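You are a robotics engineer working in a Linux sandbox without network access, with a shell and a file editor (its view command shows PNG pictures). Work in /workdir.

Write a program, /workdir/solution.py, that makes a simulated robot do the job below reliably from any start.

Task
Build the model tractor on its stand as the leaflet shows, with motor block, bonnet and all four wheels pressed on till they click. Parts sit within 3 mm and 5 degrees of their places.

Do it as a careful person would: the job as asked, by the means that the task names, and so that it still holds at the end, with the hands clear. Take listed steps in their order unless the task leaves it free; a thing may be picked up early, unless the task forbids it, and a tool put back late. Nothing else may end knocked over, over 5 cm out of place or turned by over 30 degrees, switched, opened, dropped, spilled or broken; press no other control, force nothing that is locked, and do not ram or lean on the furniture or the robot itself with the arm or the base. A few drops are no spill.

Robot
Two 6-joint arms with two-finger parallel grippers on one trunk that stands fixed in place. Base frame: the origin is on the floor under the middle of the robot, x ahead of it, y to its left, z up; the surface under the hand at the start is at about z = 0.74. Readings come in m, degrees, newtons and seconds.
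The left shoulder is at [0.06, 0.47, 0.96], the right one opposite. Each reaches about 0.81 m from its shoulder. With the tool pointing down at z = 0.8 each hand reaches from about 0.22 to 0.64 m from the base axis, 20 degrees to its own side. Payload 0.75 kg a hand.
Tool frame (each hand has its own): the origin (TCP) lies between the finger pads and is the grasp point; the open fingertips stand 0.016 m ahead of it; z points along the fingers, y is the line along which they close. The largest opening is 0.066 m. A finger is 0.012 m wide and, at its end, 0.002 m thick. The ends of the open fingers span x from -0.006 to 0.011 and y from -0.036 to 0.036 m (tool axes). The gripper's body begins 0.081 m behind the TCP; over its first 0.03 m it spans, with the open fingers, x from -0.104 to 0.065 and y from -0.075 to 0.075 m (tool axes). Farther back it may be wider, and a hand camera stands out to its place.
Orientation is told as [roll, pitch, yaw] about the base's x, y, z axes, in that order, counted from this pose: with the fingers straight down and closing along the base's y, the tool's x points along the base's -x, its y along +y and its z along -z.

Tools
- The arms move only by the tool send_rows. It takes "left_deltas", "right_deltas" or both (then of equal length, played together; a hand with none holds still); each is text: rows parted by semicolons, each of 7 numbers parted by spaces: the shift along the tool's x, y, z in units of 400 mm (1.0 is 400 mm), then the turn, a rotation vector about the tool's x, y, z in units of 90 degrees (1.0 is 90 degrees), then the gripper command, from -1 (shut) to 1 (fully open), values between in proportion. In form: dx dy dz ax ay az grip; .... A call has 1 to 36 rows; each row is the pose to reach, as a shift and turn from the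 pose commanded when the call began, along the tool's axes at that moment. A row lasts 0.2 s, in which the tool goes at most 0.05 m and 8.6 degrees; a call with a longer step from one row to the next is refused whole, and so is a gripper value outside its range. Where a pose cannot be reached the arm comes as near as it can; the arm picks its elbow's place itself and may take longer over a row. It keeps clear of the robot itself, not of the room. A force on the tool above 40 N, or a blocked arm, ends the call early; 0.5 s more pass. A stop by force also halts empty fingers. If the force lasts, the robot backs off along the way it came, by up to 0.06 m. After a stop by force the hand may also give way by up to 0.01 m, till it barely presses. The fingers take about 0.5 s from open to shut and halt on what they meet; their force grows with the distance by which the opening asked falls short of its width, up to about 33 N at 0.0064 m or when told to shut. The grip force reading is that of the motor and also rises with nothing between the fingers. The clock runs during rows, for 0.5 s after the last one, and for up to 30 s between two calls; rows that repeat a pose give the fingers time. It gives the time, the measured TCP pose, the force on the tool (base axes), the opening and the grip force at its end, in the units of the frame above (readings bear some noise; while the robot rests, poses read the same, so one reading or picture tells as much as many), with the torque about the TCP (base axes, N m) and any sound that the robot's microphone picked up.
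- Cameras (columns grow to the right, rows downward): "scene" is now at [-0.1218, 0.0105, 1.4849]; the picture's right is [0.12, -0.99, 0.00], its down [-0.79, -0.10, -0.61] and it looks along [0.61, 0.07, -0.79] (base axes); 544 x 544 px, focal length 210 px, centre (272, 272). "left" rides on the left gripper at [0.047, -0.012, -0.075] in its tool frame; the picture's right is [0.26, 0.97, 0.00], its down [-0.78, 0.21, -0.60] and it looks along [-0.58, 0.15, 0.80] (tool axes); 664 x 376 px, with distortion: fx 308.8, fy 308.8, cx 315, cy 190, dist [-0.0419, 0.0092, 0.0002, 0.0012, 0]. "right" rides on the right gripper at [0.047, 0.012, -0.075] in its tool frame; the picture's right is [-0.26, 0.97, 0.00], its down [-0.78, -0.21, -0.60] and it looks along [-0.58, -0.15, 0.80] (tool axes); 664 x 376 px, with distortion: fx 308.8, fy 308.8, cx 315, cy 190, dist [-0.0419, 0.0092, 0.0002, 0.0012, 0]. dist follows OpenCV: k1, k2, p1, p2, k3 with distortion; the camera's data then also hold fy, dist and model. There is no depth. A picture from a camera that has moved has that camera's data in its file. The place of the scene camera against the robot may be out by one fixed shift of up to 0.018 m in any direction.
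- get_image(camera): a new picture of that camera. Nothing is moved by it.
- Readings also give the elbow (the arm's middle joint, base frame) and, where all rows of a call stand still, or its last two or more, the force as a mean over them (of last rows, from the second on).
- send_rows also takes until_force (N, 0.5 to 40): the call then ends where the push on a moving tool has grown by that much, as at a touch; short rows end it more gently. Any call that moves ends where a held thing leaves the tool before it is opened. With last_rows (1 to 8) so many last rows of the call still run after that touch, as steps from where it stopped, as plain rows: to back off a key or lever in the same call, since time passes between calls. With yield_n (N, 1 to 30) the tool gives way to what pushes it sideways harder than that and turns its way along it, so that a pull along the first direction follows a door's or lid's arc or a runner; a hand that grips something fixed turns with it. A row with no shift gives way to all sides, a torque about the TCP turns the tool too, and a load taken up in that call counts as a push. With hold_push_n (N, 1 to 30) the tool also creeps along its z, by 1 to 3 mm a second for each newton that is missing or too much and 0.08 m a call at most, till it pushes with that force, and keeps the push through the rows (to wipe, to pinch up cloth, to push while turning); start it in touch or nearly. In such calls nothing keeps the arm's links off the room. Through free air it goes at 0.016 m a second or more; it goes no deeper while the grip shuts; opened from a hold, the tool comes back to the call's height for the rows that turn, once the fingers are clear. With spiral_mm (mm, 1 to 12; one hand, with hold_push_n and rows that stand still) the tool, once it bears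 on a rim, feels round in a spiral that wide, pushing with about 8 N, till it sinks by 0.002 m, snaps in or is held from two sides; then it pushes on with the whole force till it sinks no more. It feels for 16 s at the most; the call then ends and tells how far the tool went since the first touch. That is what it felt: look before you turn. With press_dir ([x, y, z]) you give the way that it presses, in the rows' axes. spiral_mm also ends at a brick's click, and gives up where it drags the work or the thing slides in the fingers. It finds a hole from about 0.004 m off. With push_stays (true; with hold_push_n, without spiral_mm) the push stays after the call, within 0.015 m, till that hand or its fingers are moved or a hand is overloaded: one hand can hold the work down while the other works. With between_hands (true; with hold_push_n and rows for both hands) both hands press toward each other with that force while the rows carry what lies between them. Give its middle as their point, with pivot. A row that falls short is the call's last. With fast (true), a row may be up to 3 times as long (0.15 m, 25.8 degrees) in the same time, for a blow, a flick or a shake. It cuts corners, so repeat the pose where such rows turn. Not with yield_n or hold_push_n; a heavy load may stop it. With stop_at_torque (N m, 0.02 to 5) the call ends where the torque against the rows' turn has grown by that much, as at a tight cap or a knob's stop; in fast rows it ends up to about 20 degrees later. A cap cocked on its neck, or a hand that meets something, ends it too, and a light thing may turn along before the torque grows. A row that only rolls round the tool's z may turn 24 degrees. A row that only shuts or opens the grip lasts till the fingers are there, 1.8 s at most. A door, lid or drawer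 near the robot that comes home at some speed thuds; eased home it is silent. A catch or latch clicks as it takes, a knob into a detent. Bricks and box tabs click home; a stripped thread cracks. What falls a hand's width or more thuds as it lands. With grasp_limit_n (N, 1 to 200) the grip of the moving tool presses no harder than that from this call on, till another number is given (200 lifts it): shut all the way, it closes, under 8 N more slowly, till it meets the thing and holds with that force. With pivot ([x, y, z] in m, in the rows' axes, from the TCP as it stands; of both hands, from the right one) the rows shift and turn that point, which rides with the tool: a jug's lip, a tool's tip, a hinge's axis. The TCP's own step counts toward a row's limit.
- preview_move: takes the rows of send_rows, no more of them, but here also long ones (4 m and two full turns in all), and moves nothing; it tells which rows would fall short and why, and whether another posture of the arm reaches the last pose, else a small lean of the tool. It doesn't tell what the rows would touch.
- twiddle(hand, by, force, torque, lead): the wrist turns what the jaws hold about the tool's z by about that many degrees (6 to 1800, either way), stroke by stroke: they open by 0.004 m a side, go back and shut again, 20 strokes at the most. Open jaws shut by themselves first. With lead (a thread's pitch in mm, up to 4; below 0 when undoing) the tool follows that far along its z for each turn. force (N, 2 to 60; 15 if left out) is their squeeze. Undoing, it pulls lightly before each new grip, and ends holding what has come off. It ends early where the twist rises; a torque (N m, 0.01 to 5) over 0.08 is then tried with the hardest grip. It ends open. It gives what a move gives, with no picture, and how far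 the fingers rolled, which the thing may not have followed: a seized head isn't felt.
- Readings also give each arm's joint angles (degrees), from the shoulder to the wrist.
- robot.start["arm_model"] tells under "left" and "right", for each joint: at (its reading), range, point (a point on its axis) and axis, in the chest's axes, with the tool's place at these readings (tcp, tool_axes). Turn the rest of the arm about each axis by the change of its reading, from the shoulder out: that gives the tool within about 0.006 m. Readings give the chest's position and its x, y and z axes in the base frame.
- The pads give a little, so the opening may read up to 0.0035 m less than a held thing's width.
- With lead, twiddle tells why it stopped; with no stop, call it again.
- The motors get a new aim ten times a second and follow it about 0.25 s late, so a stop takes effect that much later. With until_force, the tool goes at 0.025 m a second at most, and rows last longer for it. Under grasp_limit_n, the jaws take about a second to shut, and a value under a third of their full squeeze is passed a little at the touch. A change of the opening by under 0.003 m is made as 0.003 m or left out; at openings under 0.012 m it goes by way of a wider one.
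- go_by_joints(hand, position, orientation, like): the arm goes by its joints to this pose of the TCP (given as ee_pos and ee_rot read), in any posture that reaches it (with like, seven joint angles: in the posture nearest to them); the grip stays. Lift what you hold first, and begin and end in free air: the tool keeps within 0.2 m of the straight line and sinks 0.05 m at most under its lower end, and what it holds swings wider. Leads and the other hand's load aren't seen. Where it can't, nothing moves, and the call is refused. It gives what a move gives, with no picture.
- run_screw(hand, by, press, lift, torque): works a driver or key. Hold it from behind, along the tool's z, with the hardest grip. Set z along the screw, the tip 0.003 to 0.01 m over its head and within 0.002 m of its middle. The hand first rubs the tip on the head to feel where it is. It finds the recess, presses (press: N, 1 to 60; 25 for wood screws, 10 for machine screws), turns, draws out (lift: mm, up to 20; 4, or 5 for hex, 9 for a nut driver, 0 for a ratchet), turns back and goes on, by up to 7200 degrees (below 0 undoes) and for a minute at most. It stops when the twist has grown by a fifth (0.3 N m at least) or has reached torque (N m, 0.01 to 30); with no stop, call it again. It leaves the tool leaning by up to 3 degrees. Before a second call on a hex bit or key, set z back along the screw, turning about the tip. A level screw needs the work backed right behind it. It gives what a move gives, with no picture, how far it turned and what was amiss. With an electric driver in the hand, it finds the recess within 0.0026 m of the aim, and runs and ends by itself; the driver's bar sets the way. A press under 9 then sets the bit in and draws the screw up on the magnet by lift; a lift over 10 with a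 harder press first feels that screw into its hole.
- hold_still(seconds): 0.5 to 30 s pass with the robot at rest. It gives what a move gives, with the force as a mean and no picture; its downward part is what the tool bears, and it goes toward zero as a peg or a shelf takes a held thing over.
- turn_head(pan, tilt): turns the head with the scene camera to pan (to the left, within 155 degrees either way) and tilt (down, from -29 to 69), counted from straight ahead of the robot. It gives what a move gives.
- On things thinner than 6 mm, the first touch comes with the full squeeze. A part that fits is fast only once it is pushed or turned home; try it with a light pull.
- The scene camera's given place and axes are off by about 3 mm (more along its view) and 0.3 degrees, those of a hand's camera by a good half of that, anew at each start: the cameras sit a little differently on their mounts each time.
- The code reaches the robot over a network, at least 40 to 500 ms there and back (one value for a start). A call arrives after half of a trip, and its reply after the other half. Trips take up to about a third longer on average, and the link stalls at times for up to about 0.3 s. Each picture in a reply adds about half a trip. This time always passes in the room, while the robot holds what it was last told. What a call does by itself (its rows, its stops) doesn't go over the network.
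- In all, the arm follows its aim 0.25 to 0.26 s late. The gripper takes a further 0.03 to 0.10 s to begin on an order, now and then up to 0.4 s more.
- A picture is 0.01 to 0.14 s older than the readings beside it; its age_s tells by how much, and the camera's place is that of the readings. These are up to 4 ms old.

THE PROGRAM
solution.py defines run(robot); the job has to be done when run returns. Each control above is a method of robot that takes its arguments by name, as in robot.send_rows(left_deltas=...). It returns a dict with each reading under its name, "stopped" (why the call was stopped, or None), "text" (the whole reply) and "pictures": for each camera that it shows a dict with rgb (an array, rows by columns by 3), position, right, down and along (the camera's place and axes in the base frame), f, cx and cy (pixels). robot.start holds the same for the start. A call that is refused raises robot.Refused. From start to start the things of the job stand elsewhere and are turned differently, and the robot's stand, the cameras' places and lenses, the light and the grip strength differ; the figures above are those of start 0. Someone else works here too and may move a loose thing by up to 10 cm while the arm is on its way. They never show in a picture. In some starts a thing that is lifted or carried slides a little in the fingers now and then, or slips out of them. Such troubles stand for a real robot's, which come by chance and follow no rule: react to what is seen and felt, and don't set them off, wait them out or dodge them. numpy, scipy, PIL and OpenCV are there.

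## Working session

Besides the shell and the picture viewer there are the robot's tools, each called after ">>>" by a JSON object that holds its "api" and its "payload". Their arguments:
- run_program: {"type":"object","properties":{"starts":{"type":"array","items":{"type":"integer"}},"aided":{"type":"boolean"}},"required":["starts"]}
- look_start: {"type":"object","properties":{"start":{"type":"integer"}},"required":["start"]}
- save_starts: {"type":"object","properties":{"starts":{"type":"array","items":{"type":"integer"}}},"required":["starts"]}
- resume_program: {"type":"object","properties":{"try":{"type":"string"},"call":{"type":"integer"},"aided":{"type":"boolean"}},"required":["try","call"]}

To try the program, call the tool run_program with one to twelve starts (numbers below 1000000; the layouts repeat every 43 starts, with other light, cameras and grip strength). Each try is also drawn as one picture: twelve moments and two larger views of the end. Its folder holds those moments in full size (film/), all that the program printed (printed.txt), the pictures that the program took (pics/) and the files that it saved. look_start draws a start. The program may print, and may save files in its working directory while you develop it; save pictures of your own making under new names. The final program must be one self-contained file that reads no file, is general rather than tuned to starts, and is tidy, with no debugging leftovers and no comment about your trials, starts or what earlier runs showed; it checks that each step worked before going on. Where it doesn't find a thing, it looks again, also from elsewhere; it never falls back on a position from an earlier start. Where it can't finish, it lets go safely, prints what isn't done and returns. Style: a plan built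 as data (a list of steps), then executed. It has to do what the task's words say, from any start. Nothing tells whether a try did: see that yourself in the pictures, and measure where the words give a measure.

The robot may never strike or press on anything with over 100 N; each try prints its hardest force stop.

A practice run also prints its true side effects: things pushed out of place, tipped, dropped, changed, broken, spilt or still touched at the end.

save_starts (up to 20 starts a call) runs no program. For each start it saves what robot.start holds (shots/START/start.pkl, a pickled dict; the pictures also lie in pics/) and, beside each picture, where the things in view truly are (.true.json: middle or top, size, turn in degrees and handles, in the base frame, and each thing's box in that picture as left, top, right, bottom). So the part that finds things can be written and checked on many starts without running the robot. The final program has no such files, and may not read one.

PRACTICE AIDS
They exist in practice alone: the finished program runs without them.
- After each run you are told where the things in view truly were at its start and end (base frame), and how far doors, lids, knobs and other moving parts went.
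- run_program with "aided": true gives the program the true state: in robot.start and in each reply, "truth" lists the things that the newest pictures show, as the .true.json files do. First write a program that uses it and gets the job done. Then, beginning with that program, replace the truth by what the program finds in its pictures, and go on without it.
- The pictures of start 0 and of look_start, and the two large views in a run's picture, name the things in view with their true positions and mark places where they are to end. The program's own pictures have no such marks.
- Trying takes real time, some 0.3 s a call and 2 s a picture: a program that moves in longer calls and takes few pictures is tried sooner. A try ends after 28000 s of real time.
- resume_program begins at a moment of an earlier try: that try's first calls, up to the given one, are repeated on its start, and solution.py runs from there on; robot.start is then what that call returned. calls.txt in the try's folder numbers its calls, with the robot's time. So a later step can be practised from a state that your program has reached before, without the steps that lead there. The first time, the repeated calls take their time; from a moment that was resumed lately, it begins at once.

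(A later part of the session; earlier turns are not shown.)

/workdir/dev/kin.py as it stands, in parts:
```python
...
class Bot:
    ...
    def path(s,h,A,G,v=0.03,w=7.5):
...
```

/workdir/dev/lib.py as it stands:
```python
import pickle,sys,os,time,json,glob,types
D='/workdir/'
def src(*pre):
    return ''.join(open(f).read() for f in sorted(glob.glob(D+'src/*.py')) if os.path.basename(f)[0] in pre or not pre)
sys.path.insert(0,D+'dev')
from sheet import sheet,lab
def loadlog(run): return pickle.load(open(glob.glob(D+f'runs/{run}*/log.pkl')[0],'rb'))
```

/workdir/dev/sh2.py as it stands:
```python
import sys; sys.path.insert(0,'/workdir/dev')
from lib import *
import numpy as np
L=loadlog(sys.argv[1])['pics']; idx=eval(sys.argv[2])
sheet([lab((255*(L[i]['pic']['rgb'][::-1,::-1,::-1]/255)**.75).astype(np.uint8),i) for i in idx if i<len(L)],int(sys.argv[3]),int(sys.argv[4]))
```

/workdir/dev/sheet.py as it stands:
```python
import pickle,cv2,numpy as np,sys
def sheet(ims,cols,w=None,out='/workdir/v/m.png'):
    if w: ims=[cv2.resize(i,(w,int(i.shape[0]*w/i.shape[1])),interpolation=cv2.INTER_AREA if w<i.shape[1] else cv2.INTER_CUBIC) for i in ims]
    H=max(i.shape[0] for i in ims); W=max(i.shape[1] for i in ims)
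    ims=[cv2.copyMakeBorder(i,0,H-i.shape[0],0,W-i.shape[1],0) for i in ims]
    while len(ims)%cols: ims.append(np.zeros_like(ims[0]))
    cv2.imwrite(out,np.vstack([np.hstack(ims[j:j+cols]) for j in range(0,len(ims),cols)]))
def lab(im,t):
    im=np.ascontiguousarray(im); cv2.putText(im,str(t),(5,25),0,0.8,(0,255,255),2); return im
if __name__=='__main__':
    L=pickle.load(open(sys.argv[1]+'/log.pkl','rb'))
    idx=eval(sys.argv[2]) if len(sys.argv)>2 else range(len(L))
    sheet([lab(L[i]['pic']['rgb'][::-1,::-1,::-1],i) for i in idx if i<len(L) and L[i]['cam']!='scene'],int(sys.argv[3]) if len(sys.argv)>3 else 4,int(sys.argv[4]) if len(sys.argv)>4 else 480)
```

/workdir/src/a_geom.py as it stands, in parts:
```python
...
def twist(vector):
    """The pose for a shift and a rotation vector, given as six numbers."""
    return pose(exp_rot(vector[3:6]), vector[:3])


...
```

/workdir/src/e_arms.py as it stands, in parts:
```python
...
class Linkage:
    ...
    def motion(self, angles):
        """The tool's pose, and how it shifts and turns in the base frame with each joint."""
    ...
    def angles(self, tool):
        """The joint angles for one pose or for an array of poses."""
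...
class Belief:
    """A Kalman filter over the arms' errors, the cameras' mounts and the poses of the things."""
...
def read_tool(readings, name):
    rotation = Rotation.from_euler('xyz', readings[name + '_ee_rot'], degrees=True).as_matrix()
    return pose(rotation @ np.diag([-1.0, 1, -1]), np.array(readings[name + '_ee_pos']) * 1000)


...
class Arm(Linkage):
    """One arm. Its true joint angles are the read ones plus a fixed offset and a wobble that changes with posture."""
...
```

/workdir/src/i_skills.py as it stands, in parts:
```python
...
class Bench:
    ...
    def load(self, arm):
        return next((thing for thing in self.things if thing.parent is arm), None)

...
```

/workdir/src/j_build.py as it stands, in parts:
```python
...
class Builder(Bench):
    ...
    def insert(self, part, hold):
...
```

```bash
cd /workdir && tail -1 runs/010_start4/dev.txt && cat > dev/k1.py <<'EOF'
import sys; sys.path.insert(0,'/workdir/dev')
from lib import *
exec(src()); np.set_printoptions(precision=1,suppress=True,linewidth=170)
L=loadlog(sys.argv[1]); a,b=int(sys.argv[2]),int(sys.argv[3]); n=sys.argv[4]
for i in range(a,b):
    name,kw,r=L['calls'][i-1]
    if name=='get_image': continue
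    print(i,name,r['time_s'],np.array(r[n+'_ee_pos'])*1000,r[n+'_ee_rot'],'F',r[n+'_ft_force'],'T',r[n+'_wrist_torque'],r[n+'_finger_gap'],kw.get(n+'_deltas','').split(';')[-1][:70])
EOF
python3 dev/k1.py 010_start4 59 73 left; python3 dev/k1.py 010_start4 145 159 left; python3 dev/k1.py 010_start2 59 65 right; python3 - <<'EOF'
import pickle
L=pickle.load(open('/workdir/runs/010_start4/log.pkl','rb'))
print(L['calls'][150][2]['text'])
print(L['calls'][150][2].keys())
EOF
```

```text
  386 #174 p57 real 645.92 cpu 205.97
59 send_rows 135.2 [487.9  39.9 822.7] [-2.8, 15.2, 155.0] F [-8.8, 9.9, 1.6] T [0.15, 0.1, 0.09] 0.046  0.004695 -0.003724 -0.004427 0.001663 0.001757 -0.002015 0.393939
60 send_rows 137.3 [486.6  41.1 822.5] [-2.7, 15.5, 154.9] F [-6.8, 8.7, 1.3] T [0.12, 0.16, 0.09] 0.046  -0.003185 0.001399 0.000695 -0.000395 0.002030 0.001726 0.393939
61 send_rows 138.7 [488.6  38.8 808.9] [-2.7, 15.6, 154.6] F [-7.5, 9.6, 1.6] T [0.11, 0.19, 0.03] 0.046  -0.000638 0.001608 0.035028 -0.000118 -0.000049 0.000623 0.393939
62 send_rows 140.3 [489.4  38.9 808.7] [-2.8, 15.4, 154.7] F [-2.0, 2.1, 4.7] T [0.45, 0.14, 0.11] 0.0258 0.000000 0.000000 0.000000 0.000000 0.000000 0.000000 -1.000000
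63 send_rows 142.2 [482.8  46.3 810.2] [-3.7, 12.3, 155.0] F [-1.5, 1.7, -21.1] T [-0.16, -0.07, -0.05] 0.0258  0.038191 -0.003790 -0.113435 -0.005229 0.014117 -0.004879 -1.000000
65 send_rows 144.9 [418.9  59.8 812.8] [-5.3, 13.5, -179.0] F [21.4, -14.8, -12.5] T [-0.47, -0.49, -0.13] 0.0264  -0.217009 0.111059 -0.048310 0.071655 -0.038149 -0.246425 -1.000000
67 send_rows 148.6 [387.   38.9 814.2] [-6.4, 11.0, 178.6] F [-7.8, 10.8, 4.6] T [-0.13, 0.04, 0.16] 0.0264  -0.032639 0.000166 0.077908 0.037959 -0.029512 0.012643 -1.000000
68 send_rows 151.3 [390.   33.4 817.5] [-5.8, 12.0, 177.3] F [-4.5, 5.9, 2.2] T [-0.22, 0.33, 0.09] 0.0258  0.013556 0.009240 -0.008548 -0.008942 0.015269 0.011181 -1.000000
69 send_rows 152.9 [391.7  34.2 814.4] [-5.9, 12.4, 177.3] F [-10.2, 14.9, 12.7] T [-0.02, 0.3, 0.12] 0.0264  -0.004902 0.001717 0.023314 -0.000263 -0.000263 0.000350 -1.000000
70 send_rows 154.3 [393.7  30.5 810.8] [-5.2, 12.9, 176.5] F [-3.0, 5.4, 2.3] T [0.13, 0.15, 0.12] 0.0346 0.000000 0.000000 0.000000 0.000000 0.000000 0.000000 0.030303
71 send_rows 156.2 [393.   25.3 841.7] [-4.9, 13.8, 175.8] F [0.8, -1.0, -4.7] T [-0.14, -0.08, -0.03] 0.0342  0.028305 0.012413 -0.126523 -0.024744 0.020858 0.000217 0.030303
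72 send_rows 157.4 [393.4  24.6 844.5] [-4.6, 14.0, 175.7] F [4.7, -7.3, -3.0] T [0.14, 0.14, 0.1] 0.066 0.000000 0.000000 0.000000 0.000000 0.000000 0.000000 1.000000
145 send_rows 334.4 [376.9  26.3 845.1] [-1.0, -51.6, -1.0] F [0.3, -1.0, 1.1] T [0.05, -0.04, 0.21] 0.0276  0.001614 0.000656 0.000512 -0.000431 0.001817 0.003833 -1.000000
146 send_rows 336.9 [377.5  28.  847.1] [-0.9, -51.3, -1.0] F [-0.3, -1.3, 2.3] T [0.1, -0.01, 0.23] 0.0276  -0.000784 0.002432 0.000270 -0.000874 0.001916 0.000818 -1.000000
147 send_rows 338.3 [376.8  26.9 842.8] [-0.5, -51.4, -1.7] F [-2.9, 4.7, 5.9] T [-0.08, 0.22, -0.08] 0.0276  0.008225 -0.002317 0.007021 0.001105 -0.000586 -0.000112 -1.000000
148 send_rows 339.4 [376.8  26.7 842.6] [0.0, -51.6, -2.3] F [-6.1, 10.7, 10.6] T [-0.03, 0.3, -0.11] 0.0276  0.005497 -0.000425 0.004637 0.000368 -0.000039 -0.000207 -1.000000
149 send_rows 340.8 [376.8  26.4 842.1] [0.6, -52.0, -3.1] F [-7.8, 10.4, 14.7] T [0.08, 0.34, -0.16] 0.0276  0.007922 -0.000015 0.006347 0.000221 0.000128 0.000090 -1.000000
150 send_rows 341.7 [376.8  26.3 842. ] [0.9, -52.2, -3.4] F [-8.3, 12.6, 16.8] T [0.15, 0.24, -0.12] 0.0276 0.003525 -0.000385 0.003086 0.000269 -0.000004 -0.000334 -1.000000
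151 send_rows 342.8 [375.9  26.4 838.6] [0.6, -52.3, -2.8] F [-9.0, 13.1, 16.1] T [0.12, -0.07, 0.01] 0.0278  0.005804 -0.000163 0.004709 0.000245 0.000042 -0.000010 -1.000000
152 send_rows 344.0 [375.9  26.3 838.3] [0.6, -52.4, -2.9] F [-13.1, 17.9, 20.7] T [0.06, 0.1, -0.15] 0.0276  0.005889 -0.000098 0.004704 0.000211 0.000071 0.000035 -1.000000
153 send_rows 345.1 [375.9  26.2 838.2] [0.7, -52.5, -3.0] F [-13.2, 16.1, 22.8] T [0.14, 0.15, -0.13] 0.0276  0.005148 -0.000891 0.004490 0.000606 -0.000187 -0.000408 -1.000000
156 send_rows 348.6 [375.8  26.3 838.2] [0.9, -52.6, -3.2] F [-6.1, 8.6, 9.0] T [-0.01, -0.01, -0.09] 0.0276  -0.021503 -0.002306 -0.017732 -0.002846 -0.013976 0.008932 -1.000000
157 send_rows 349.7 [377.5  26.1 836.1] [0.3, -52.6, -2.6] F [-0.7, 3.2, 1.8] T [-0.01, -0.02, -0.06] 0.0346 0.000000 0.000000 0.000000 0.000000 0.000000 0.000000 0.060606
158 send_rows 351.4 [356.2  29.4 856.7] [0.4, -52.6, -2.6] F [3.0, -9.8, -4.5] T [-0.09, 0.0, -0.22] 0.0346  -0.031827 -0.001373 -0.098538 0.007260 -0.005498 -0.009804 0.060606
59 send_rows 135.7 [450.4 -13.4 820.3] [-0.4, 15.1, 179.3] F [-5.3, -6.4, 0.9] T [0.04, -0.01, 0.01] 0.046  -0.002061 0.001407 0.039726 0.004538 -0.002655 0.003478 0.393939
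60 send_rows 137.0 [453.5 -15.3 806.3] [-0.1, 14.9, 179.3] F [-7.4, -9.9, 2.3] T [-0.1, 0.16, -0.09] 0.046  0.000593 0.000645 0.034937 0.000172 0.000030 0.000966 0.393939
61 send_rows 138.2 [453.7 -13.7 806.5] [-0.5, 15.1, 179.3] F [-8.7, -11.2, 1.4] T [0.36, -0.07, 0.11] 0.026 0.000000 0.000000 0.000000 0.000000 0.000000 0.000000 -1.000000
62 send_rows 140.3 [447.3 -21.1 808.8] [1.9, 12.6, 179.5] F [0.8, 0.0, -21.5] T [0.39, -0.13, 0.16] 0.026  0.034635 -0.007186 -0.114667 0.012400 0.009423 0.003043 -1.000000
64 send_rows 143.0 [400.2 -32.4 808.6] [3.7, 12.1, 173.5] F [-9.7, -12.5, -1.8] T [0.33, -0.15, 0.03] 0.0265  -0.272298 -0.050583 -0.044719 -0.016120 -0.044052 -0.013084 -1.000000
time_s: 342.8
left_ee_pos: [0.3759, 0.0264, 0.8386]
left_ee_rot: [0.6, -52.3, -2.8]
left_ft_force: [-9.0, 13.1, 16.1]
left_wrist_torque: [0.12, -0.07, 0.01]
left_finger_gap: 0.0278
left_finger_force: 28.1
left_joint angles: [70.1, 39.4, 0.0, 90.8, -69.3, 51.6, 114.8]
left_elbow: [0.1399, 0.2482, 1.154]
right_ee_pos: [0.2675, -0.0955, 0.9491]
right_ee_rot: [-3.5, -27.8, 62.1]
right_ft_force: [-2.0, -1.3, 0.6]
right_wrist_torque: [-0.06, 0.04, -0.03]
right_finger_gap: 0.066
right_finger_force: 0.0
right_joint angles: [62.8, 1.3, 0.0, 115.0, -6.6, 36.2, 5.9]
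right_elbow: [0.09, -0.411, 1.2589]
left joints allow a turn about the tool's z of: [290.0, -60.0]
chest position: [-0.0004, 0.0002, 0.9597]
chest axes: [[1.0, 0.0, 0.0004], [0.0, 1.0, -0.0002], [-0.0004, 0.0002, 1.0]]
dict_keys(['stopped', 'text', 'time_s', 'left_ee_pos', 'left_ee_rot', 'left_ft_force', 'left_wrist_torque', 'left_finger_gap', 'left_finger_force', 'left_joint angles', 'left_elbow', 'right_ee_pos', 'right_ee_rot', 'right_ft_force', 'right_wrist_torque', 'right_finger_gap', 'right_finger_force', 'right_joint angles', 'right_elbow', "left joints allow a turn about the tool's z of", 'chest position', 'chest axes', 'truth'])
```

```bash
cd /workdir && python3 dev/sh2.py 010_start4 "[27,28,41,42,46,47,48,49,50,51,52,53,54,56,57]" 3 660
```

```text
(no output)
```

View /workdir/v/m.png

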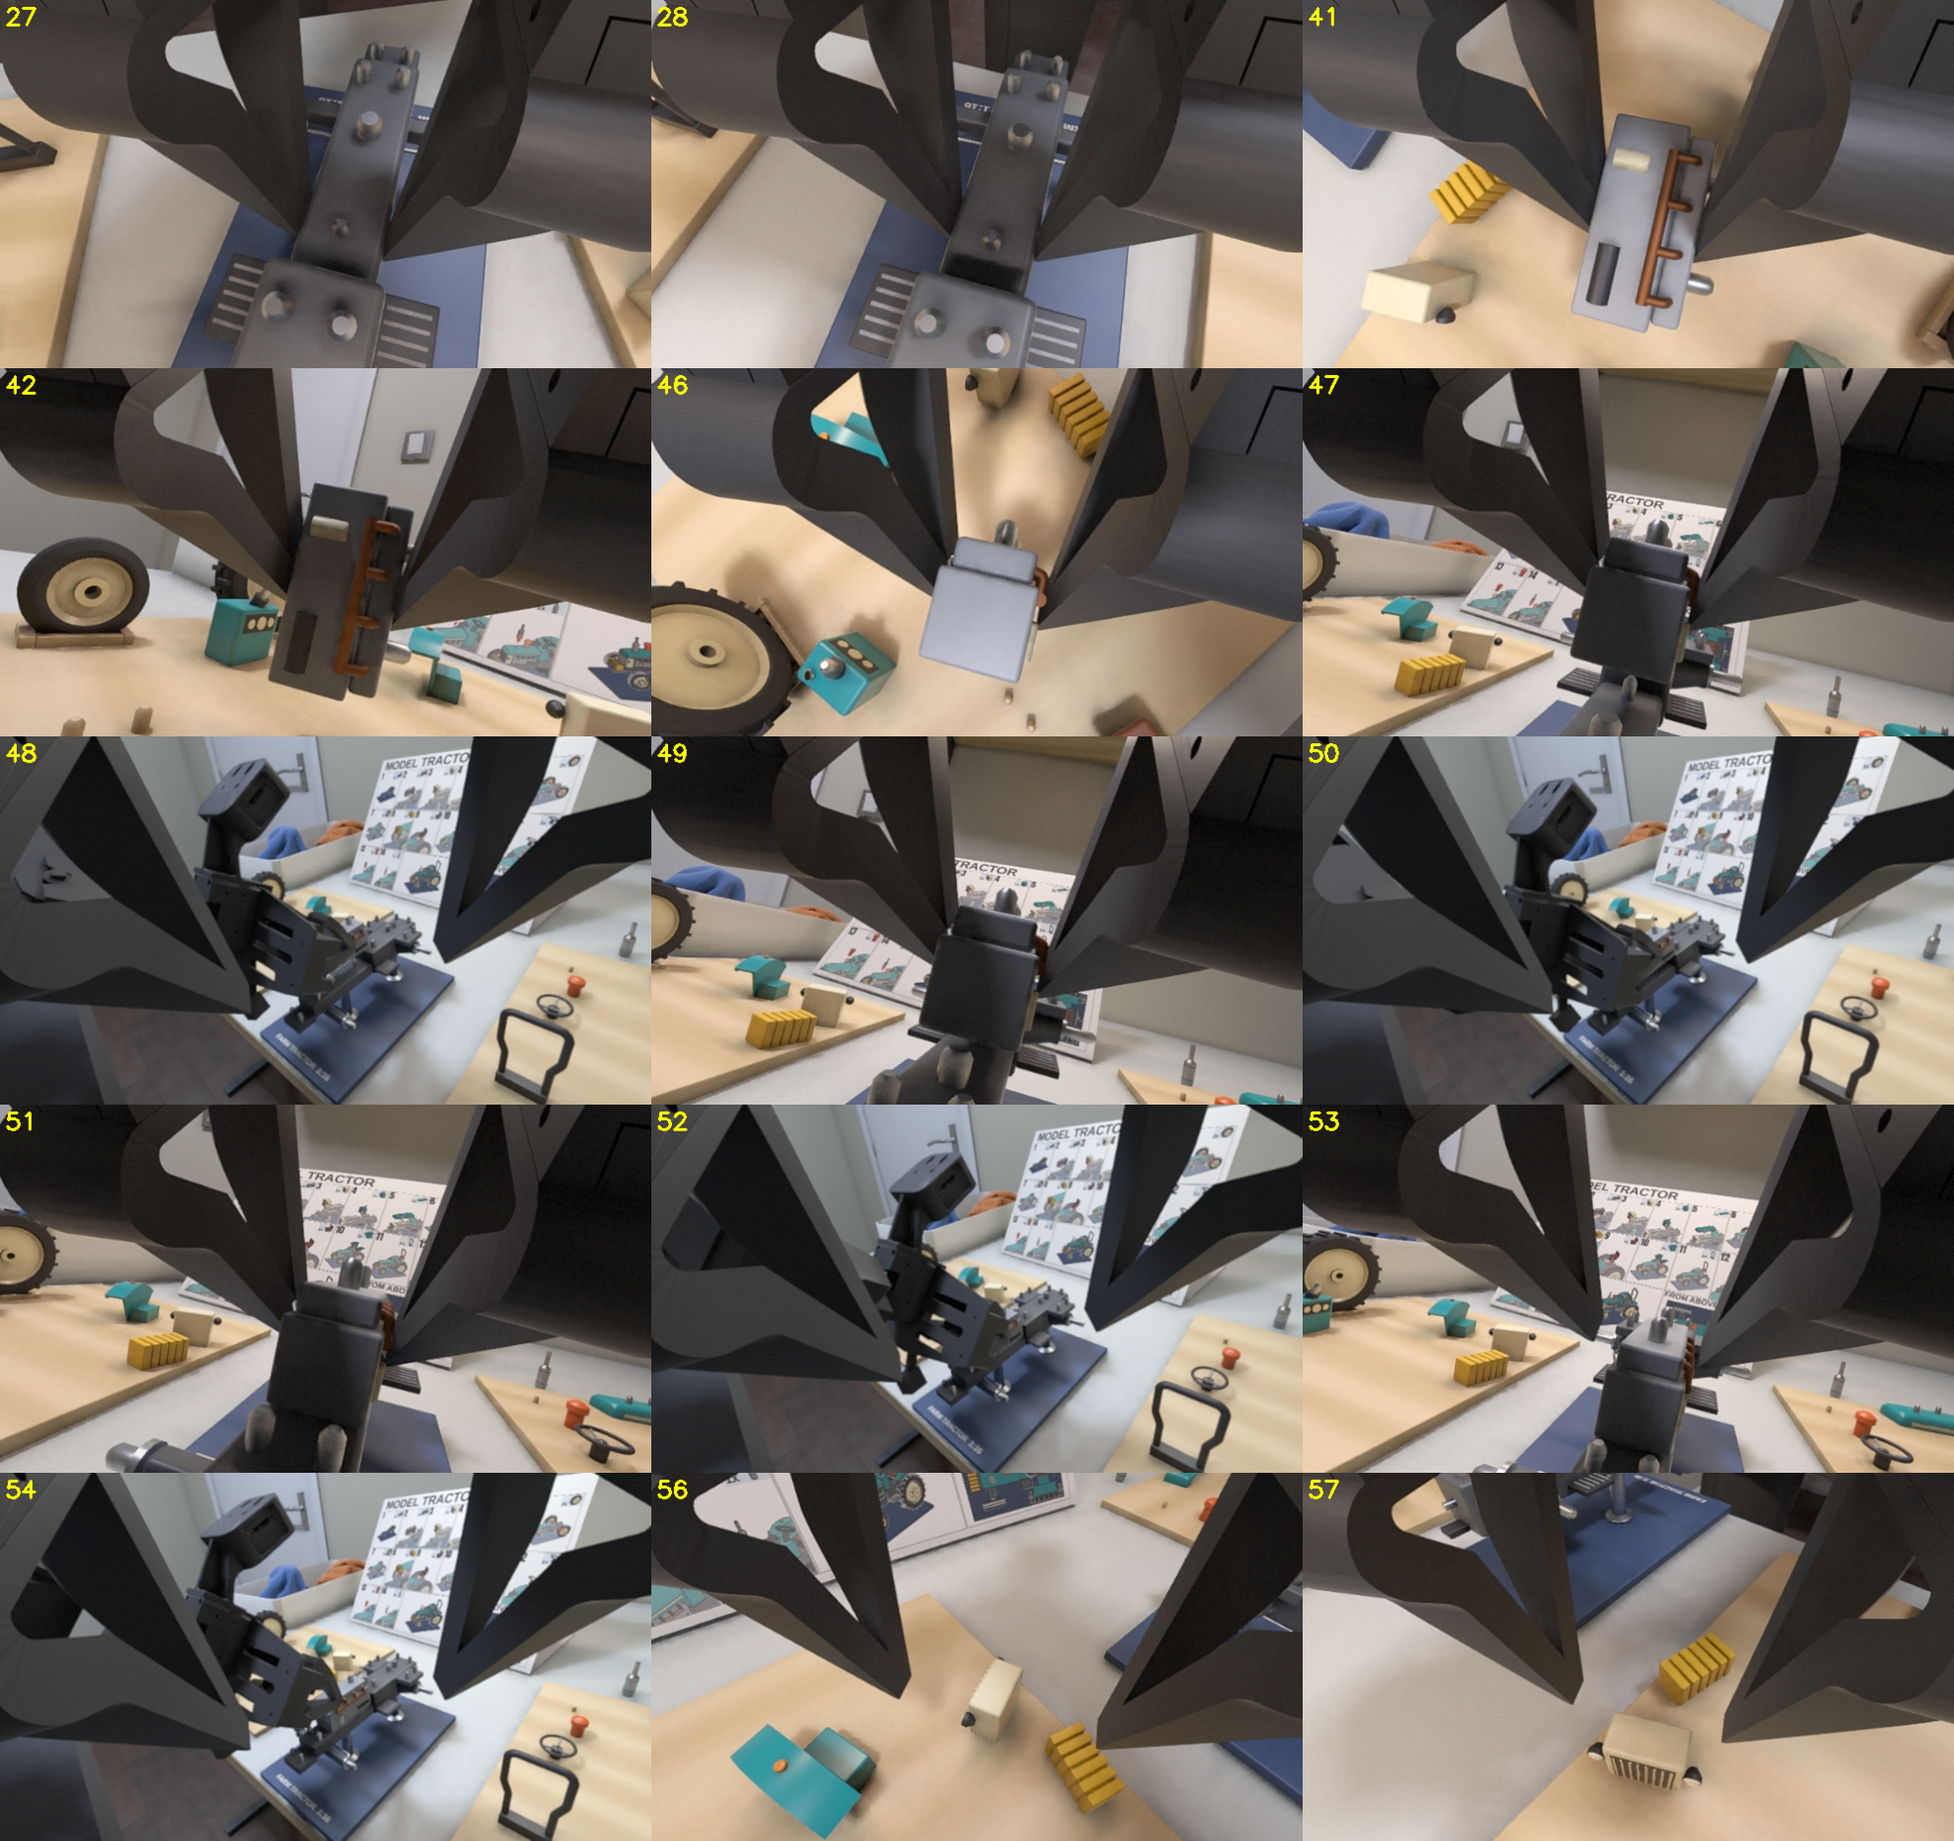

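```bash
cd /workdir && cat > dev/k2.py <<'EOF'
import sys; sys.path.insert(0,'/workdir/dev')
from lib import *
exec(src()); np.set_printoptions(precision=2,suppress=True,linewidth=170)
D_=[]
for run,st in(('010_start4',4),('010_start2',2),('009_start5',5),('009_start8',8),('009_start20',20)):
    L=loadlog(run); start=pickle.load(open(f'/workdir/shots/{st}/start.pkl','rb'))
    for n in('left','right'):
        arm=Arm(n,start,Belief()); aim=arm.aim; rows=[]
        for i,(name,kw,r) in enumerate(L['calls']):
            if r.get('stopped'): break
            if n+'_deltas' not in kw: continue
            v=np.array(kw[n+'_deltas'].split(';')[-1].split(),float); aim=aim@twist(v[:6]*([400]*3+[np.pi/2]*3))
            q=arm.angles(read_tool(r,n)); J=arm.motion(q)[1].copy(); J[:3]/=1000
            tau=-J.T@np.r_[r[n+'_ft_force'],r[n+'_wrist_torque']]
            rows.append(np.r_[arm.angles(aim)-q,tau,q,i])
        rows=np.array(rows); D_.append(rows)
        out=[]
        for j in range(6):
            A=np.c_[rows[:,j],np.ones(len(rows))]; c=np.linalg.lstsq(A,rows[:,6+j],rcond=None)[0]; out.append(f'K{c[0]:6.1f} b{c[1]:5.2f} r{(A@c-rows[:,6+j]).std():.2f}')
        print(run,n,len(rows),' | '.join(out))
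for row in D_[0][-60:]: print(int(row[-1]+1),np.degrees(row[:6]),row[6:12])
EOF
python3 dev/k2.py
```

```text
010_start4 left 96 K  41.3 b 0.07 r0.55 | K  99.2 b 0.74 r1.91 | K 122.3 b-0.78 r1.96 | K  18.3 b 0.15 r0.27 | K  95.7 b-0.00 r1.59 | K   4.7 b-0.03 r0.05
010_start4 right 20 K  17.8 b 0.23 r0.36 | K -18.1 b-0.61 r0.57 | K  64.6 b 0.03 r2.65 | K  -8.3 b 0.04 r0.13 | K  43.7 b 0.39 r2.12 | K  -0.2 b 0.01 r0.02
010_start2 left 15 K   6.0 b 0.07 r0.40 | K -27.7 b-0.39 r1.16 | K 109.2 b-1.09 r2.27 | K  14.4 b 0.07 r0.10 | K  18.3 b-0.38 r1.93 | K  -0.6 b-0.01 r0.03
010_start2 right 20 K  -8.1 b-0.04 r0.30 | K  92.5 b-0.31 r2.14 | K 190.8 b-0.68 r1.93 | K   8.5 b 0.12 r0.19 | K -46.9 b-0.34 r1.82 | K  -0.9 b 0.00 r0.03
009_start5 left 54 K   7.2 b-0.04 r0.32 | K  24.7 b 0.46 r1.20 | K 102.6 b 0.19 r1.99 | K  -0.8 b 0.06 r0.10 | K  16.7 b 0.23 r1.52 | K  -1.1 b-0.01 r0.03
009_start5 right 55 K  14.4 b-0.01 r0.28 | K  33.2 b 0.60 r0.86 | K  64.4 b 0.19 r1.54 | K  13.0 b-0.02 r0.12 | K  22.5 b 0.38 r1.18 | K  -1.9 b-0.01 r0.03
009_start8 left 54 K  -1.0 b-0.13 r0.27 | K  34.7 b 0.65 r1.05 | K 165.1 b 0.06 r1.52 | K   2.0 b-0.00 r0.10 | K -34.6 b 0.16 r1.38 | K  -0.3 b-0.01 r0.03
009_start8 right 55 K  -7.7 b-0.07 r0.28 | K  24.6 b 0.62 r1.10 | K 120.6 b 0.13 r1.97 | K  12.4 b-0.02 r0.12 | K   5.8 b 0.32 r1.54 | K  -1.1 b-0.01 r0.03
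009_start20 left 54 K  12.4 b-0.07 r0.30 | K  36.9 b 0.47 r1.04 | K 114.4 b 0.54 r1.63 | K   2.0 b 0.04 r0.10 | K -17.7 b 0.22 r1.33 | K  -1.0 b-0.00 r0.04
009_start20 right 53 K  -9.7 b 0.01 r0.29 | K  28.2 b 0.64 r1.20 | K  91.7 b 0.11 r1.83 | K  10.3 b-0.02 r0.11 | K -16.6 b 0.21 r1.41 | K   1.4 b-0.01 r0.03
91 [-0.08 -0.3   0.68 -0.95 -0.62  0.12] [ 0.18 -0.41 -2.64  0.1  -2.25  0.03]
92 [-0.11 -0.16  0.65 -1.01 -0.56  0.22] [-0.02  0.55 -0.66 -0.05 -0.96  0.  ]
93 [-0.13 -0.24  0.77 -0.85 -0.34  0.12] [-0.02  1.71  0.49 -0.14 -0.33 -0.02]
94 [-0.19 -2.38  0.59 -0.78 -0.35  0.05] [ 0.02 -1.41  1.36 -0.08  2.01  0.01]
96 [-0.32  0.31  0.98 -0.68 -0.82  0.3 ] [ 0.07 -0.23 -0.82 -0.06 -0.49 -0.04]
98 [-0.32  0.49  0.34 -0.75 -0.1   0.37] [-0.1   0.72  0.84 -0.07  0.14 -0.01]
99 [-0.17  0.44  0.38 -0.84 -0.28  0.67] [ 0.07  0.71  0.41  0.05 -0.03  0.02]
100 [-0.13  0.96  0.52 -0.77 -0.54  0.18] [ 0.05  5.93  2.38  0.06 -0.63 -0.1 ]
101 [-0.13  0.23  0.44 -0.81 -0.28  0.29] [-0.08  0.49 -0.49 -0.04 -0.48  0.  ]
102 [-0.16 -1.02 -0.57 -0.73  0.49  0.25] [-0.19 -1.43 -0.12 -0.12  0.56 -0.03]
103 [-0.17 -0.97 -0.45 -0.64  0.39  0.28] [-0.37 -1.43  0.26 -0.25  0.63 -0.06]
104 [-0.01  1.08  0.12 -1.06 -0.13  0.91] [ 0.02  1.35  1.41  0.13  0.22 -0.05]
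106 [-0.32  0.23 -0.11 -0.56 -0.12 -0.02] [-0.28 -0.74 -2.82  0.01 -1.38  0.07]
108 [ 0.09  0.61  0.6  -0.85  0.05  0.32] [ 0.15  1.45  1.22  0.24 -0.13 -0.06]
110 [-0.21  0.56 -0.28 -0.83 -0.02  0.43] [ 0.63  0.41 -1.82 -0.39 -1.21 -0.09]
111 [-0.32  0.63 -0.44 -0.53 -0.12 -0.01] [ 0.43  0.34 -1.84 -0.44 -1.1  -0.06]
112 [-0.25  0.37  0.03 -0.72 -0.24  0.26] [ 0.97  0.66 -1.79 -0.33 -1.37 -0.06]
113 [-0.1   0.32  0.11 -0.69  0.06  0.71] [ 0.61  1.51 -1.53 -0.19 -1.42  0.04]
114 [ 0.02 -1.27  0.81 -1.07  0.26  0.96] [-0.47 -1.57  1.27  0.1   1.21 -0.04]
116 [ 0.03  0.37  0.75 -0.65  0.52  0.52] [-0.34  1.04  1.27  0.45  0.21 -0.02]
118 [-0.06  0.53  0.09 -1.08 -0.07  0.91] [ 0.96  0.33 -1.45 -0.65 -1.11 -0.03]
119 [-0.12  0.7   0.24 -0.98 -0.33  1.26] [ 0.57  2.93 -1.92 -0.84 -2.24  0.04]
120 [-0.15  0.47  0.23 -0.2  -0.01  0.06] [ 0.55  0.88 -0.51 -0.23 -0.97 -0.  ]
121 [-0.21 -1.09  1.04 -0.38  0.02  0.31] [-1.22 -1.83  1.13  0.43  1.77  0.02]
122 [-0.2  -0.71  0.85 -0.49  0.1   0.37] [-1.03 -1.72  1.28  0.54  1.54  0.03]
123 [ 0.1   0.05  0.31 -0.3   0.57  0.33] [-0.47  0.46  1.28  0.09  0.72  0.04]
125 [-0.13  0.21 -0.27 -0.73  0.34  0.39] [-0.02  0.17 -2.13  0.06 -1.28  0.02]
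127 [-0.08  0.17 -0.15 -0.89  0.2   0.38] [ 0.84 -1.14 -3.39 -0.21 -2.26  0.02]
129 [-0.37 -1.1   0.95 -0.54 -0.29  0.34] [-0.45  0.68  2.67  0.12  1.83  0.03]
130 [-0.27 -1.63  1.62 -0.72 -0.78  0.24] [-1.07  0.63  3.4  -0.12  2.54  0.03]
131 [-0.09 -1.73  1.32 -0.8  -0.67  0.38] [-0.69  0.08  3.38  0.07  2.75 -0.02]
132 [-0.09 -1.67  1.22 -0.7  -0.61  0.37] [-0.35  2.19  3.76  0.33  1.91  0.05]
133 [-0.03 -1.6   0.45 -0.65  0.45 -0.  ] [-0.74 -0.53  3.18 -0.13  3.15 -0.03]
135 [-0.15 -0.01  1.08 -0.69 -0.29  0.4 ] [-0.61  0.34  0.66  0.14  0.15 -0.07]
139 [ 0.09  0.37 -0.18 -0.15 -0.08  0.22] [ 1.17  0.79 -1.37 -0.64 -1.41 -0.07]
140 [ 0.08  0.39  0.15 -0.03 -0.23  0.2 ] [ 1.4   1.82 -1.41 -0.6  -1.88 -0.09]
143 [-0.02  0.47  0.23 -0.59 -0.    0.58] [ 0.32  0.11 -0.69 -0.25 -0.63 -0.04]
144 [-0.05  0.45  0.38 -0.19 -0.1  -0.21] [-0.14  1.43  0.97  0.23 -0.16 -0.06]
145 [-0.22  0.22  0.49  0.06 -0.17 -0.4 ] [ 0.03  0.66  0.62  0.13 -0.1  -0.09]
146 [-0.12  0.54  0.38 -0.22 -0.15 -0.09] [-0.32  1.24  0.93  0.21 -0.11 -0.07]
147 [-0.23  0.58  0.28 -0.15 -0.17  0.2 ] [ 0.12  2.47  0.02 -0.03 -0.86 -0.02]
148 [-0.29  0.84  0.3  -0.19 -0.46  0.78] [ 0.58  4.07 -0.8  -0.2  -2.03  0.04]
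149 [-0.4   1.16  0.26  0.04 -0.8   1.25] [-0.32  6.07  0.18  0.16 -2.15  0.15]
150 [-0.47  1.3   0.27  0.08 -1.06  1.51] [ 0.19  6.87  0.05  0.27 -2.77  0.18]
151 [-0.63  1.22  0.27  0.08 -1.37  0.99] [ 0.16  6.49 -0.3   0.2  -3.    0.09]
152 [-0.64  1.56  0.19  0.02 -1.46  1.26] [-0.31  8.18 -0.84  0.   -3.7   0.14]
153 [-0.68  1.88  0.13 -0.15 -1.68  1.64] [-0.9   9.39  0.2   0.33 -3.56  0.19]
156 [-0.31  0.96 -0.   -0.39 -0.35  0.57] [-0.08  3.5  -0.6  -0.05 -1.72  0.05]
157 [-0.1   0.65  0.11 -0.09 -0.02 -0.  ] [ 0.65  0.56 -0.49 -0.03 -0.61  0.03]
158 [ 0.3  -0.87  0.11  0.2   0.34 -0.18] [-1.8  -1.15  1.99  0.56  2.09  0.06]
162 [ 0.28 -0.58 -0.27 -0.03  0.35 -0.12] [-0.49 -1.71  0.39  0.09  1.12  0.  ]
163 [ 0.12  0.44  0.44 -0.83 -0.05  0.56] [ 0.11  1.39  1.21  0.1   0.22 -0.07]
165 [-0.1   0.06 -0.   -0.57 -0.   -0.16] [-0.09 -0.85 -3.09  0.07 -1.95  0.02]
167 [ 0.05  0.04  0.04 -0.85  0.05  0.02] [ 0.34 -1.51 -3.41 -0.07 -2.17 -0.05]
169 [-0.08  0.13  0.7  -0.74 -0.16  0.22] [ 0.27  1.78  1.29  0.11  0.21 -0.01]
170 [-0.1   0.28  0.55 -0.58 -0.17  0.17] [0.38 1.65 1.32 0.21 0.27 0.01]
171 [-0.13  0.19  0.57 -0.47 -0.1   0.1 ] [-0.1   1.71  1.24 -0.03  0.22 -0.02]
172 [-0.12  0.13  0.51 -0.47  0.02  0.11] [-0.44  2.35  0.97 -0.12 -0.21 -0.02]
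173 [-0.12  0.13  0.48 -0.47  0.05  0.1 ] [-0.21  2.46  1.03  0.   -0.17 -0.03]
174 [-0.1  -1.86  0.09 -0.61 -0.28  0.32] [-0.42 -2.59 -1.23 -0.27  0.19 -0.03]
```

```bash
cd /workdir && cat > dev/k3.py <<'EOF'
import sys; sys.path.insert(0,'/workdir/dev')
from lib import *
exec(src()); np.set_printoptions(precision=2,suppress=True,linewidth=170)
P=[]
for run,st in(('010_start4',4),('010_start2',2)):
    L=loadlog(run); start=pickle.load(open(f'/workdir/shots/{st}/start.pkl','rb'))
    for n in('left','right'):
        arm=Arm(n,start,Belief()); aim=arm.aim; prev=None
        for i,(name,kw,r) in enumerate(L['calls']):
            if r.get('stopped'): break
            if n+'_deltas' not in kw: continue
            v=np.array(kw[n+'_deltas'].split(';')[-1].split(),float); aim=aim@twist(v[:6]*([400]*3+[np.pi/2]*3))
            q=arm.angles(read_tool(r,n)); J=arm.motion(q)[1].copy(); J[:3]/=1000
            cur=(q,arm.angles(aim)-q,np.r_[r[n+'_ft_force'],r[n+'_wrist_torque']],J,i+1)
            if prev and abs(prev[0]-q).max()<.15: P.append((cur[1]-prev[1],cur[2]-prev[2],J,cur[4]))
            prev=cur
print(len(P))
def test(name,M,rows):
    A=np.vstack([M(J)*dq for dq,dF,J,i in P]); b=np.concatenate([dF[rows] for dq,dF,J,i in P])
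    k=np.linalg.lstsq(A,-b,rcond=None)[0]; print(name,k,'rms',(A@k+b).std(),'of',b.std()); return k
test('pinv pos',lambda J:np.linalg.pinv(J[:3].T),slice(0,3))
test('first3',lambda J:np.c_[np.linalg.inv(J[:3,:3].T),np.zeros((3,3))],slice(0,3))
test('full F',lambda J:np.linalg.inv(J.T)[:3],slice(0,3))
test('full T',lambda J:np.linalg.inv(J.T)[3:],slice(3,6))
test('wrist T',lambda J:np.c_[np.zeros((3,3)),np.linalg.pinv(J[3:,3:].T)],slice(3,6))
for lam in(.01,.03,.1): test(f'damped{lam}',lambda J:(np.linalg.inv(J@J.T+lam**2*np.eye(6))@J)[:3],slice(0,3))
for dq,dF,J,i in P[:70]: print(i,np.degrees(dq),-J[:3].T@dF[:3],dF[3:])
EOF
python3 dev/k3.py
```

```text
65
pinv pos [ 49.01 152.58 202.59 231.93 217.59   0.  ] rms 3.468746582405077 of 6.456630533298618
first3 [ 82.24 117.14  61.78   0.     0.     0.  ] rms 4.310654224408224 of 6.456630533298618
full F [112.93  78.59  63.93 -49.35 -77.49   4.7 ] rms 4.631990143814808 of 6.456630533298618
full T [-12.11  -6.42  -0.82   1.65   3.95   2.86] rms 0.13768717338749933 of 0.15563675911864341
wrist T [0.   0.   0.   5.68 7.28 3.86] rms 0.14937568803344653 of 0.15563675911864341
damped0.01 [112.96  79.6   64.29 -49.28 -77.2    4.73] rms 4.623120761157506 of 6.456630533298618
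damped0.03 [113.19  87.51  67.14 -48.84 -74.78   5.01] rms 4.555340243327722 of 6.456630533298618
damped0.1 [115.38 155.86  95.39 -51.18 -47.41   7.65] rms 4.1040897292943175 of 6.456630533298618
58 [-0.08  0.55 -1.34  0.27  0.76  0.06] [-0.04  0.65  0.6   0.03  0.27 -0.  ] [ 0.47  0.17 -0.02]
59 [ 0.11 -0.52  1.33 -0.19 -1.05  0.12] [ 0.13  0.09  0.01  0.04 -0.04 -0.  ] [-0.04  0.03  0.08]
60 [ 0.09  0.4  -0.72 -0.03  0.47 -0.01] [0.35 0.12 0.52 0.13 0.41 0.  ] [-0.03  0.06  0.  ]
61 [-0.15  0.18 -0.39  0.04  0.32  0.04] [ 0.08  0.01 -0.22  0.01 -0.21 -0.  ] [-0.01  0.03 -0.06]
62 [ 0.05 -0.33  0.65 -0.02 -0.54  0.02] [-0.85  3.28  3.64  0.01  1.95  0.  ] [ 0.34 -0.05  0.08]
63 [ 0.1  -3.93 -0.84 -0.34  0.14 -0.15] [  0.04 -15.33  -8.12  -0.68  -0.71  -0.  ] [-0.61 -0.21 -0.16]
67 [-3.27  4.17 -0.72 -1.47 -1.41 -0.33] [-4.21  3.8  -6.7  -1.87 -7.24  0.  ] [0.34 0.53 0.29]
68 [-0.13 -0.17  0.24 -0.25 -0.17  0.14] [-0.18 -0.47  1.11  0.03  1.16 -0.  ] [-0.09  0.29 -0.07]
69 [ 0.02  0.59  0.12  0.37 -0.58 -0.03] [ 0.5   4.18 -0.26  0.27 -2.09 -0.  ] [ 0.2  -0.03  0.03]
70 [-0.02 -0.45  0.09  0.13  1.38  0.58] [-0.01 -3.95  0.66 -0.06  2.27  0.  ] [ 0.15 -0.15  0.  ]
71 [ 0.18 -2.2   0.15  0.32  0.04  0.11] [-0.44 -3.    0.05 -0.23  1.41  0.  ] [-0.27 -0.23 -0.15]
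72 [ 0.01  0.32 -0.06 -0.01  0.13  0.15] [-0.36  1.8   2.63  0.19  1.49  0.  ] [0.28 0.22 0.13]
89 [-0.3   0.24  0.23  0.41  0.4  -0.15] [-0.38  4.13  5.64  0.03  3.34  0.  ] [ 0.19  0.3  -0.01]
90 [ 0.19 -0.39  0.69 -0.07 -0.41  0.1 ] [ 0.44 -0.83 -1.01  0.11 -0.57  0.  ] [-0.05  0.01 -0.02]
91 [-0.05 -0.04 -0.42 -0.05 -0.16 -0.  ] [ 0.11 -1.59 -3.18 -0.06 -2.23  0.  ] [ 0.04 -0.31 -0.03]
92 [-0.03  0.14 -0.03 -0.05  0.06  0.1 ] [-0.26  1.32  2.29 -0.02  1.52  0.  ] [-0.04  0.26  0.05]
93 [-0.02 -0.09  0.13  0.16  0.22 -0.1 ] [-0.01  0.97  0.95  0.03  0.43  0.  ] [-0.18 -0.14  0.01]
94 [-0.06 -2.13 -0.19  0.07 -0.01 -0.07] [ 0.07 -3.19  0.81  0.01  2.33 -0.  ] [ 0.04 -0.03 -0.03]
98 [ 0.    0.19 -0.64 -0.07  0.72  0.08] [-0.15  1.2   1.89 -0.01  0.83 -0.  ] [ 0.09  0.18 -0.02]
99 [ 0.15 -0.05  0.05 -0.09 -0.18  0.29] [ 0.21 -0.16 -0.56  0.06 -0.32 -0.  ] [-0.04 -0.14 -0.04]
100 [ 0.04  0.52  0.14  0.07 -0.26 -0.48] [-0.14  5.43  2.18  0.03 -0.37 -0.  ] [0.19 0.13 0.13]
101 [ 0.   -0.73 -0.08 -0.04  0.26  0.1 ] [-0.02 -5.69 -3.08 -0.11 -0.13  0.  ] [-0.23 -0.2  -0.11]
102 [-0.03 -1.25 -1.01  0.08  0.77 -0.04] [-0.13 -2.19  0.09 -0.06  0.84 -0.  ] [-0.12 -0.17  0.02]
103 [-0.02  0.05  0.12  0.09 -0.11  0.03] [-0.23  0.28  0.66 -0.07  0.34  0.  ] [0.11 0.26 0.05]
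110 [-0.3  -0.05 -0.88  0.03 -0.07  0.11] [ 0.48 -1.14 -3.1  -0.64 -1.03 -0.  ] [ 0.   -0.1   0.02]
111 [-0.11  0.06 -0.16  0.29 -0.09 -0.44] [-0.19 -0.02  0.04 -0.02  0.08 -0.  ] [-0.01  0.08 -0.02]
112 [ 0.06 -0.25  0.47 -0.19 -0.12  0.27] [ 0.49  0.37  0.08  0.09 -0.24  0.  ] [ 0.04 -0.04  0.01]
113 [ 0.15 -0.05  0.08  0.03  0.3   0.45] [-0.28  0.9   0.3   0.05 -0.06  0.  ] [ 0.05  0.02 -0.09]
114 [ 0.12 -1.6   0.7  -0.38  0.2   0.25] [-1.02 -3.47  2.4   0.28  2.42  0.  ] [-0.27  0.01 -0.06]
118 [-0.09  0.16 -0.66 -0.43 -0.58  0.39] [ 1.1  -0.71 -2.67 -1.1  -0.89 -0.  ] [ 0.25 -0.27  0.2 ]
119 [-0.06  0.17  0.15  0.11 -0.27  0.35] [-0.26  2.69 -0.39 -0.14 -1.47  0.  ] [-0.14  0.29 -0.13]
120 [-0.03 -0.23 -0.    0.78  0.33 -1.2 ] [-0.11 -2.12  1.34  0.54  1.6  -0.  ] [ 0.16 -0.32  0.1 ]
121 [-0.07 -1.57  0.81 -0.19  0.03  0.24] [-1.44 -2.79  1.55  0.51  2.44 -0.  ] [-0.18  0.13 -0.25]
122 [ 0.01  0.38 -0.2  -0.11  0.07  0.06] [ 0.11  0.14  0.18  0.09 -0.03  0.  ] [ 0.12 -0.15  0.08]
129 [-0.29 -1.27  1.11  0.35 -0.49 -0.04] [-1.38  2.36  6.59  0.28  4.47  0.  ] [0.29 0.25 0.05]
130 [ 0.1  -0.53  0.66 -0.18 -0.49 -0.1 ] [-0.59 -0.1   0.69 -0.18  0.66  0.  ] [-0.07 -0.02  0.  ]
131 [ 0.18 -0.1  -0.3  -0.08  0.11  0.14] [ 0.4  -0.74 -0.21  0.11  0.23  0.  ] [ 0.07 -0.04  0.02]
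132 [-0.    0.07 -0.09  0.09  0.06 -0.01] [ 0.36  2.13  0.4   0.32 -0.83  0.  ] [-0.06  0.07 -0.02]
133 [ 0.06  0.07 -0.78  0.06  1.06 -0.37] [-0.37 -2.76 -0.81 -0.41  0.86  0.  ] [-0.24 -0.29 -0.01]
139 [ 0.24  0.38 -1.26  0.54  0.22 -0.17] [ 1.78  0.43 -2.02 -0.74 -1.59 -0.  ] [0.   0.06 0.  ]
140 [-0.01  0.02  0.34  0.12 -0.16 -0.02] [ 0.37  0.9  -0.18 -0.04 -0.6  -0.  ] [-0.1   0.01 -0.14]
144 [-0.04 -0.02  0.15  0.4  -0.1  -0.79] [-0.46  1.31  1.65  0.53  0.44  0.  ] [-0.03  0.05  0.  ]
145 [-0.16 -0.24  0.11  0.24 -0.07 -0.19] [ 0.15 -0.81 -0.4  -0.14  0.09 -0.  ] [-0.02 -0.07  0.02]
146 [ 0.09  0.32 -0.11 -0.28  0.02  0.31] [-0.36  0.64  0.37  0.1   0.02  0.  ] [0.05 0.03 0.02]
147 [-0.1   0.04 -0.1   0.08 -0.02  0.3 ] [ 0.75  1.13 -1.   -0.22 -1.16  0.  ] [-0.18  0.23 -0.31]
148 [-0.07  0.26  0.02 -0.04 -0.29  0.57] [ 0.48  1.68 -0.75 -0.15 -1.2   0.  ] [ 0.05  0.08 -0.03]
149 [-0.11  0.32 -0.04  0.23 -0.34  0.48] [-0.85  2.12  1.1   0.34 -0.11  0.  ] [ 0.11  0.04 -0.05]
150 [-0.07  0.15  0.    0.04 -0.27  0.25] [ 0.48  0.84 -0.09  0.04 -0.5   0.  ] [ 0.07 -0.1   0.04]
151 [-0.15 -0.09  0.01 -0.01 -0.3  -0.52] [-0.15 -0.45 -0.43 -0.17 -0.    0.  ] [-0.03 -0.31  0.13]
152 [-0.02  0.34 -0.08 -0.06 -0.09  0.27] [-0.3   1.7  -0.54 -0.17 -0.93 -0.  ] [-0.06  0.17 -0.16]
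153 [-0.03  0.32 -0.05 -0.17 -0.22  0.38] [-0.61  1.3   1.13  0.35  0.18 -0.  ] [0.08 0.05 0.02]
156 [ 0.37 -0.92 -0.14 -0.24  1.32 -1.07] [ 0.78 -6.09 -0.99 -0.42  1.87 -0.  ] [-0.15 -0.16  0.04]
157 [ 0.21 -0.31  0.11  0.3   0.33 -0.57] [ 0.68 -2.93  0.11  0.03  1.13  0.  ] [ 0.   -0.01  0.03]
158 [ 0.4  -1.52 -0.    0.28  0.36 -0.17] [-2.22 -1.82  2.41  0.53  2.53  0.  ] [-0.08  0.02 -0.16]
162 [-0.02  0.29 -0.38 -0.23  0.01  0.05] [ 1.2  -0.57 -1.61 -0.44 -0.86  0.  ] [ 0.01 -0.04  0.11]
169 [-0.13  0.09  0.66  0.11 -0.21  0.19] [-0.04  3.92  5.25  0.11  2.83 -0.  ] [ 0.31  0.33 -0.02]
170 [-0.02  0.15 -0.15  0.16 -0.02 -0.05] [ 0.14 -0.09  0.05  0.05  0.08  0.  ] [ 0.04  0.   -0.02]
171 [-0.03 -0.09  0.02  0.11  0.07 -0.07] [-0.52 -0.05 -0.15 -0.18 -0.11 -0.  ] [-0.08 -0.02  0.03]
172 [ 0.02 -0.06 -0.06  0.    0.13  0.01] [-0.32  0.52 -0.39 -0.11 -0.56  0.  ] [-0.05 -0.12 -0.01]
173 [-0.01  0.01 -0.04  0.    0.03 -0.01] [ 0.21  0.03 -0.02  0.07 -0.03 -0.  ] [ 0.01 -0.1   0.01]
174 [ 0.02 -1.99 -0.39 -0.14 -0.33  0.22] [-0.19 -5.2  -2.44 -0.17  0.23 -0.  ] [-0.18 -0.05 -0.01]
59 [ 0.08 -0.17  0.42 -0.02 -0.22 -0.37] [ 0.7   1.38  1.91  0.03  1.23 -0.  ] [-0.09 -0.05  0.04]
60 [-0.04  0.14 -0.34 -0.01 -0.17 -0.07] [-0.42  0.22 -0.67 -0.08 -0.77 -0.  ] [-0.14  0.17 -0.1 ]
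61 [ 0.05  0.04 -0.07  0.03  0.47  0.04] [ 0.08 -0.82 -0.79  0.1  -0.38  0.  ] [ 0.46 -0.23  0.2 ]
62 [-0.13 -4.04 -0.5   0.67 -0.25  0.02] [  0.07 -11.33  -3.12   0.56   2.48   0.  ] [ 0.03 -0.06  0.05]
```

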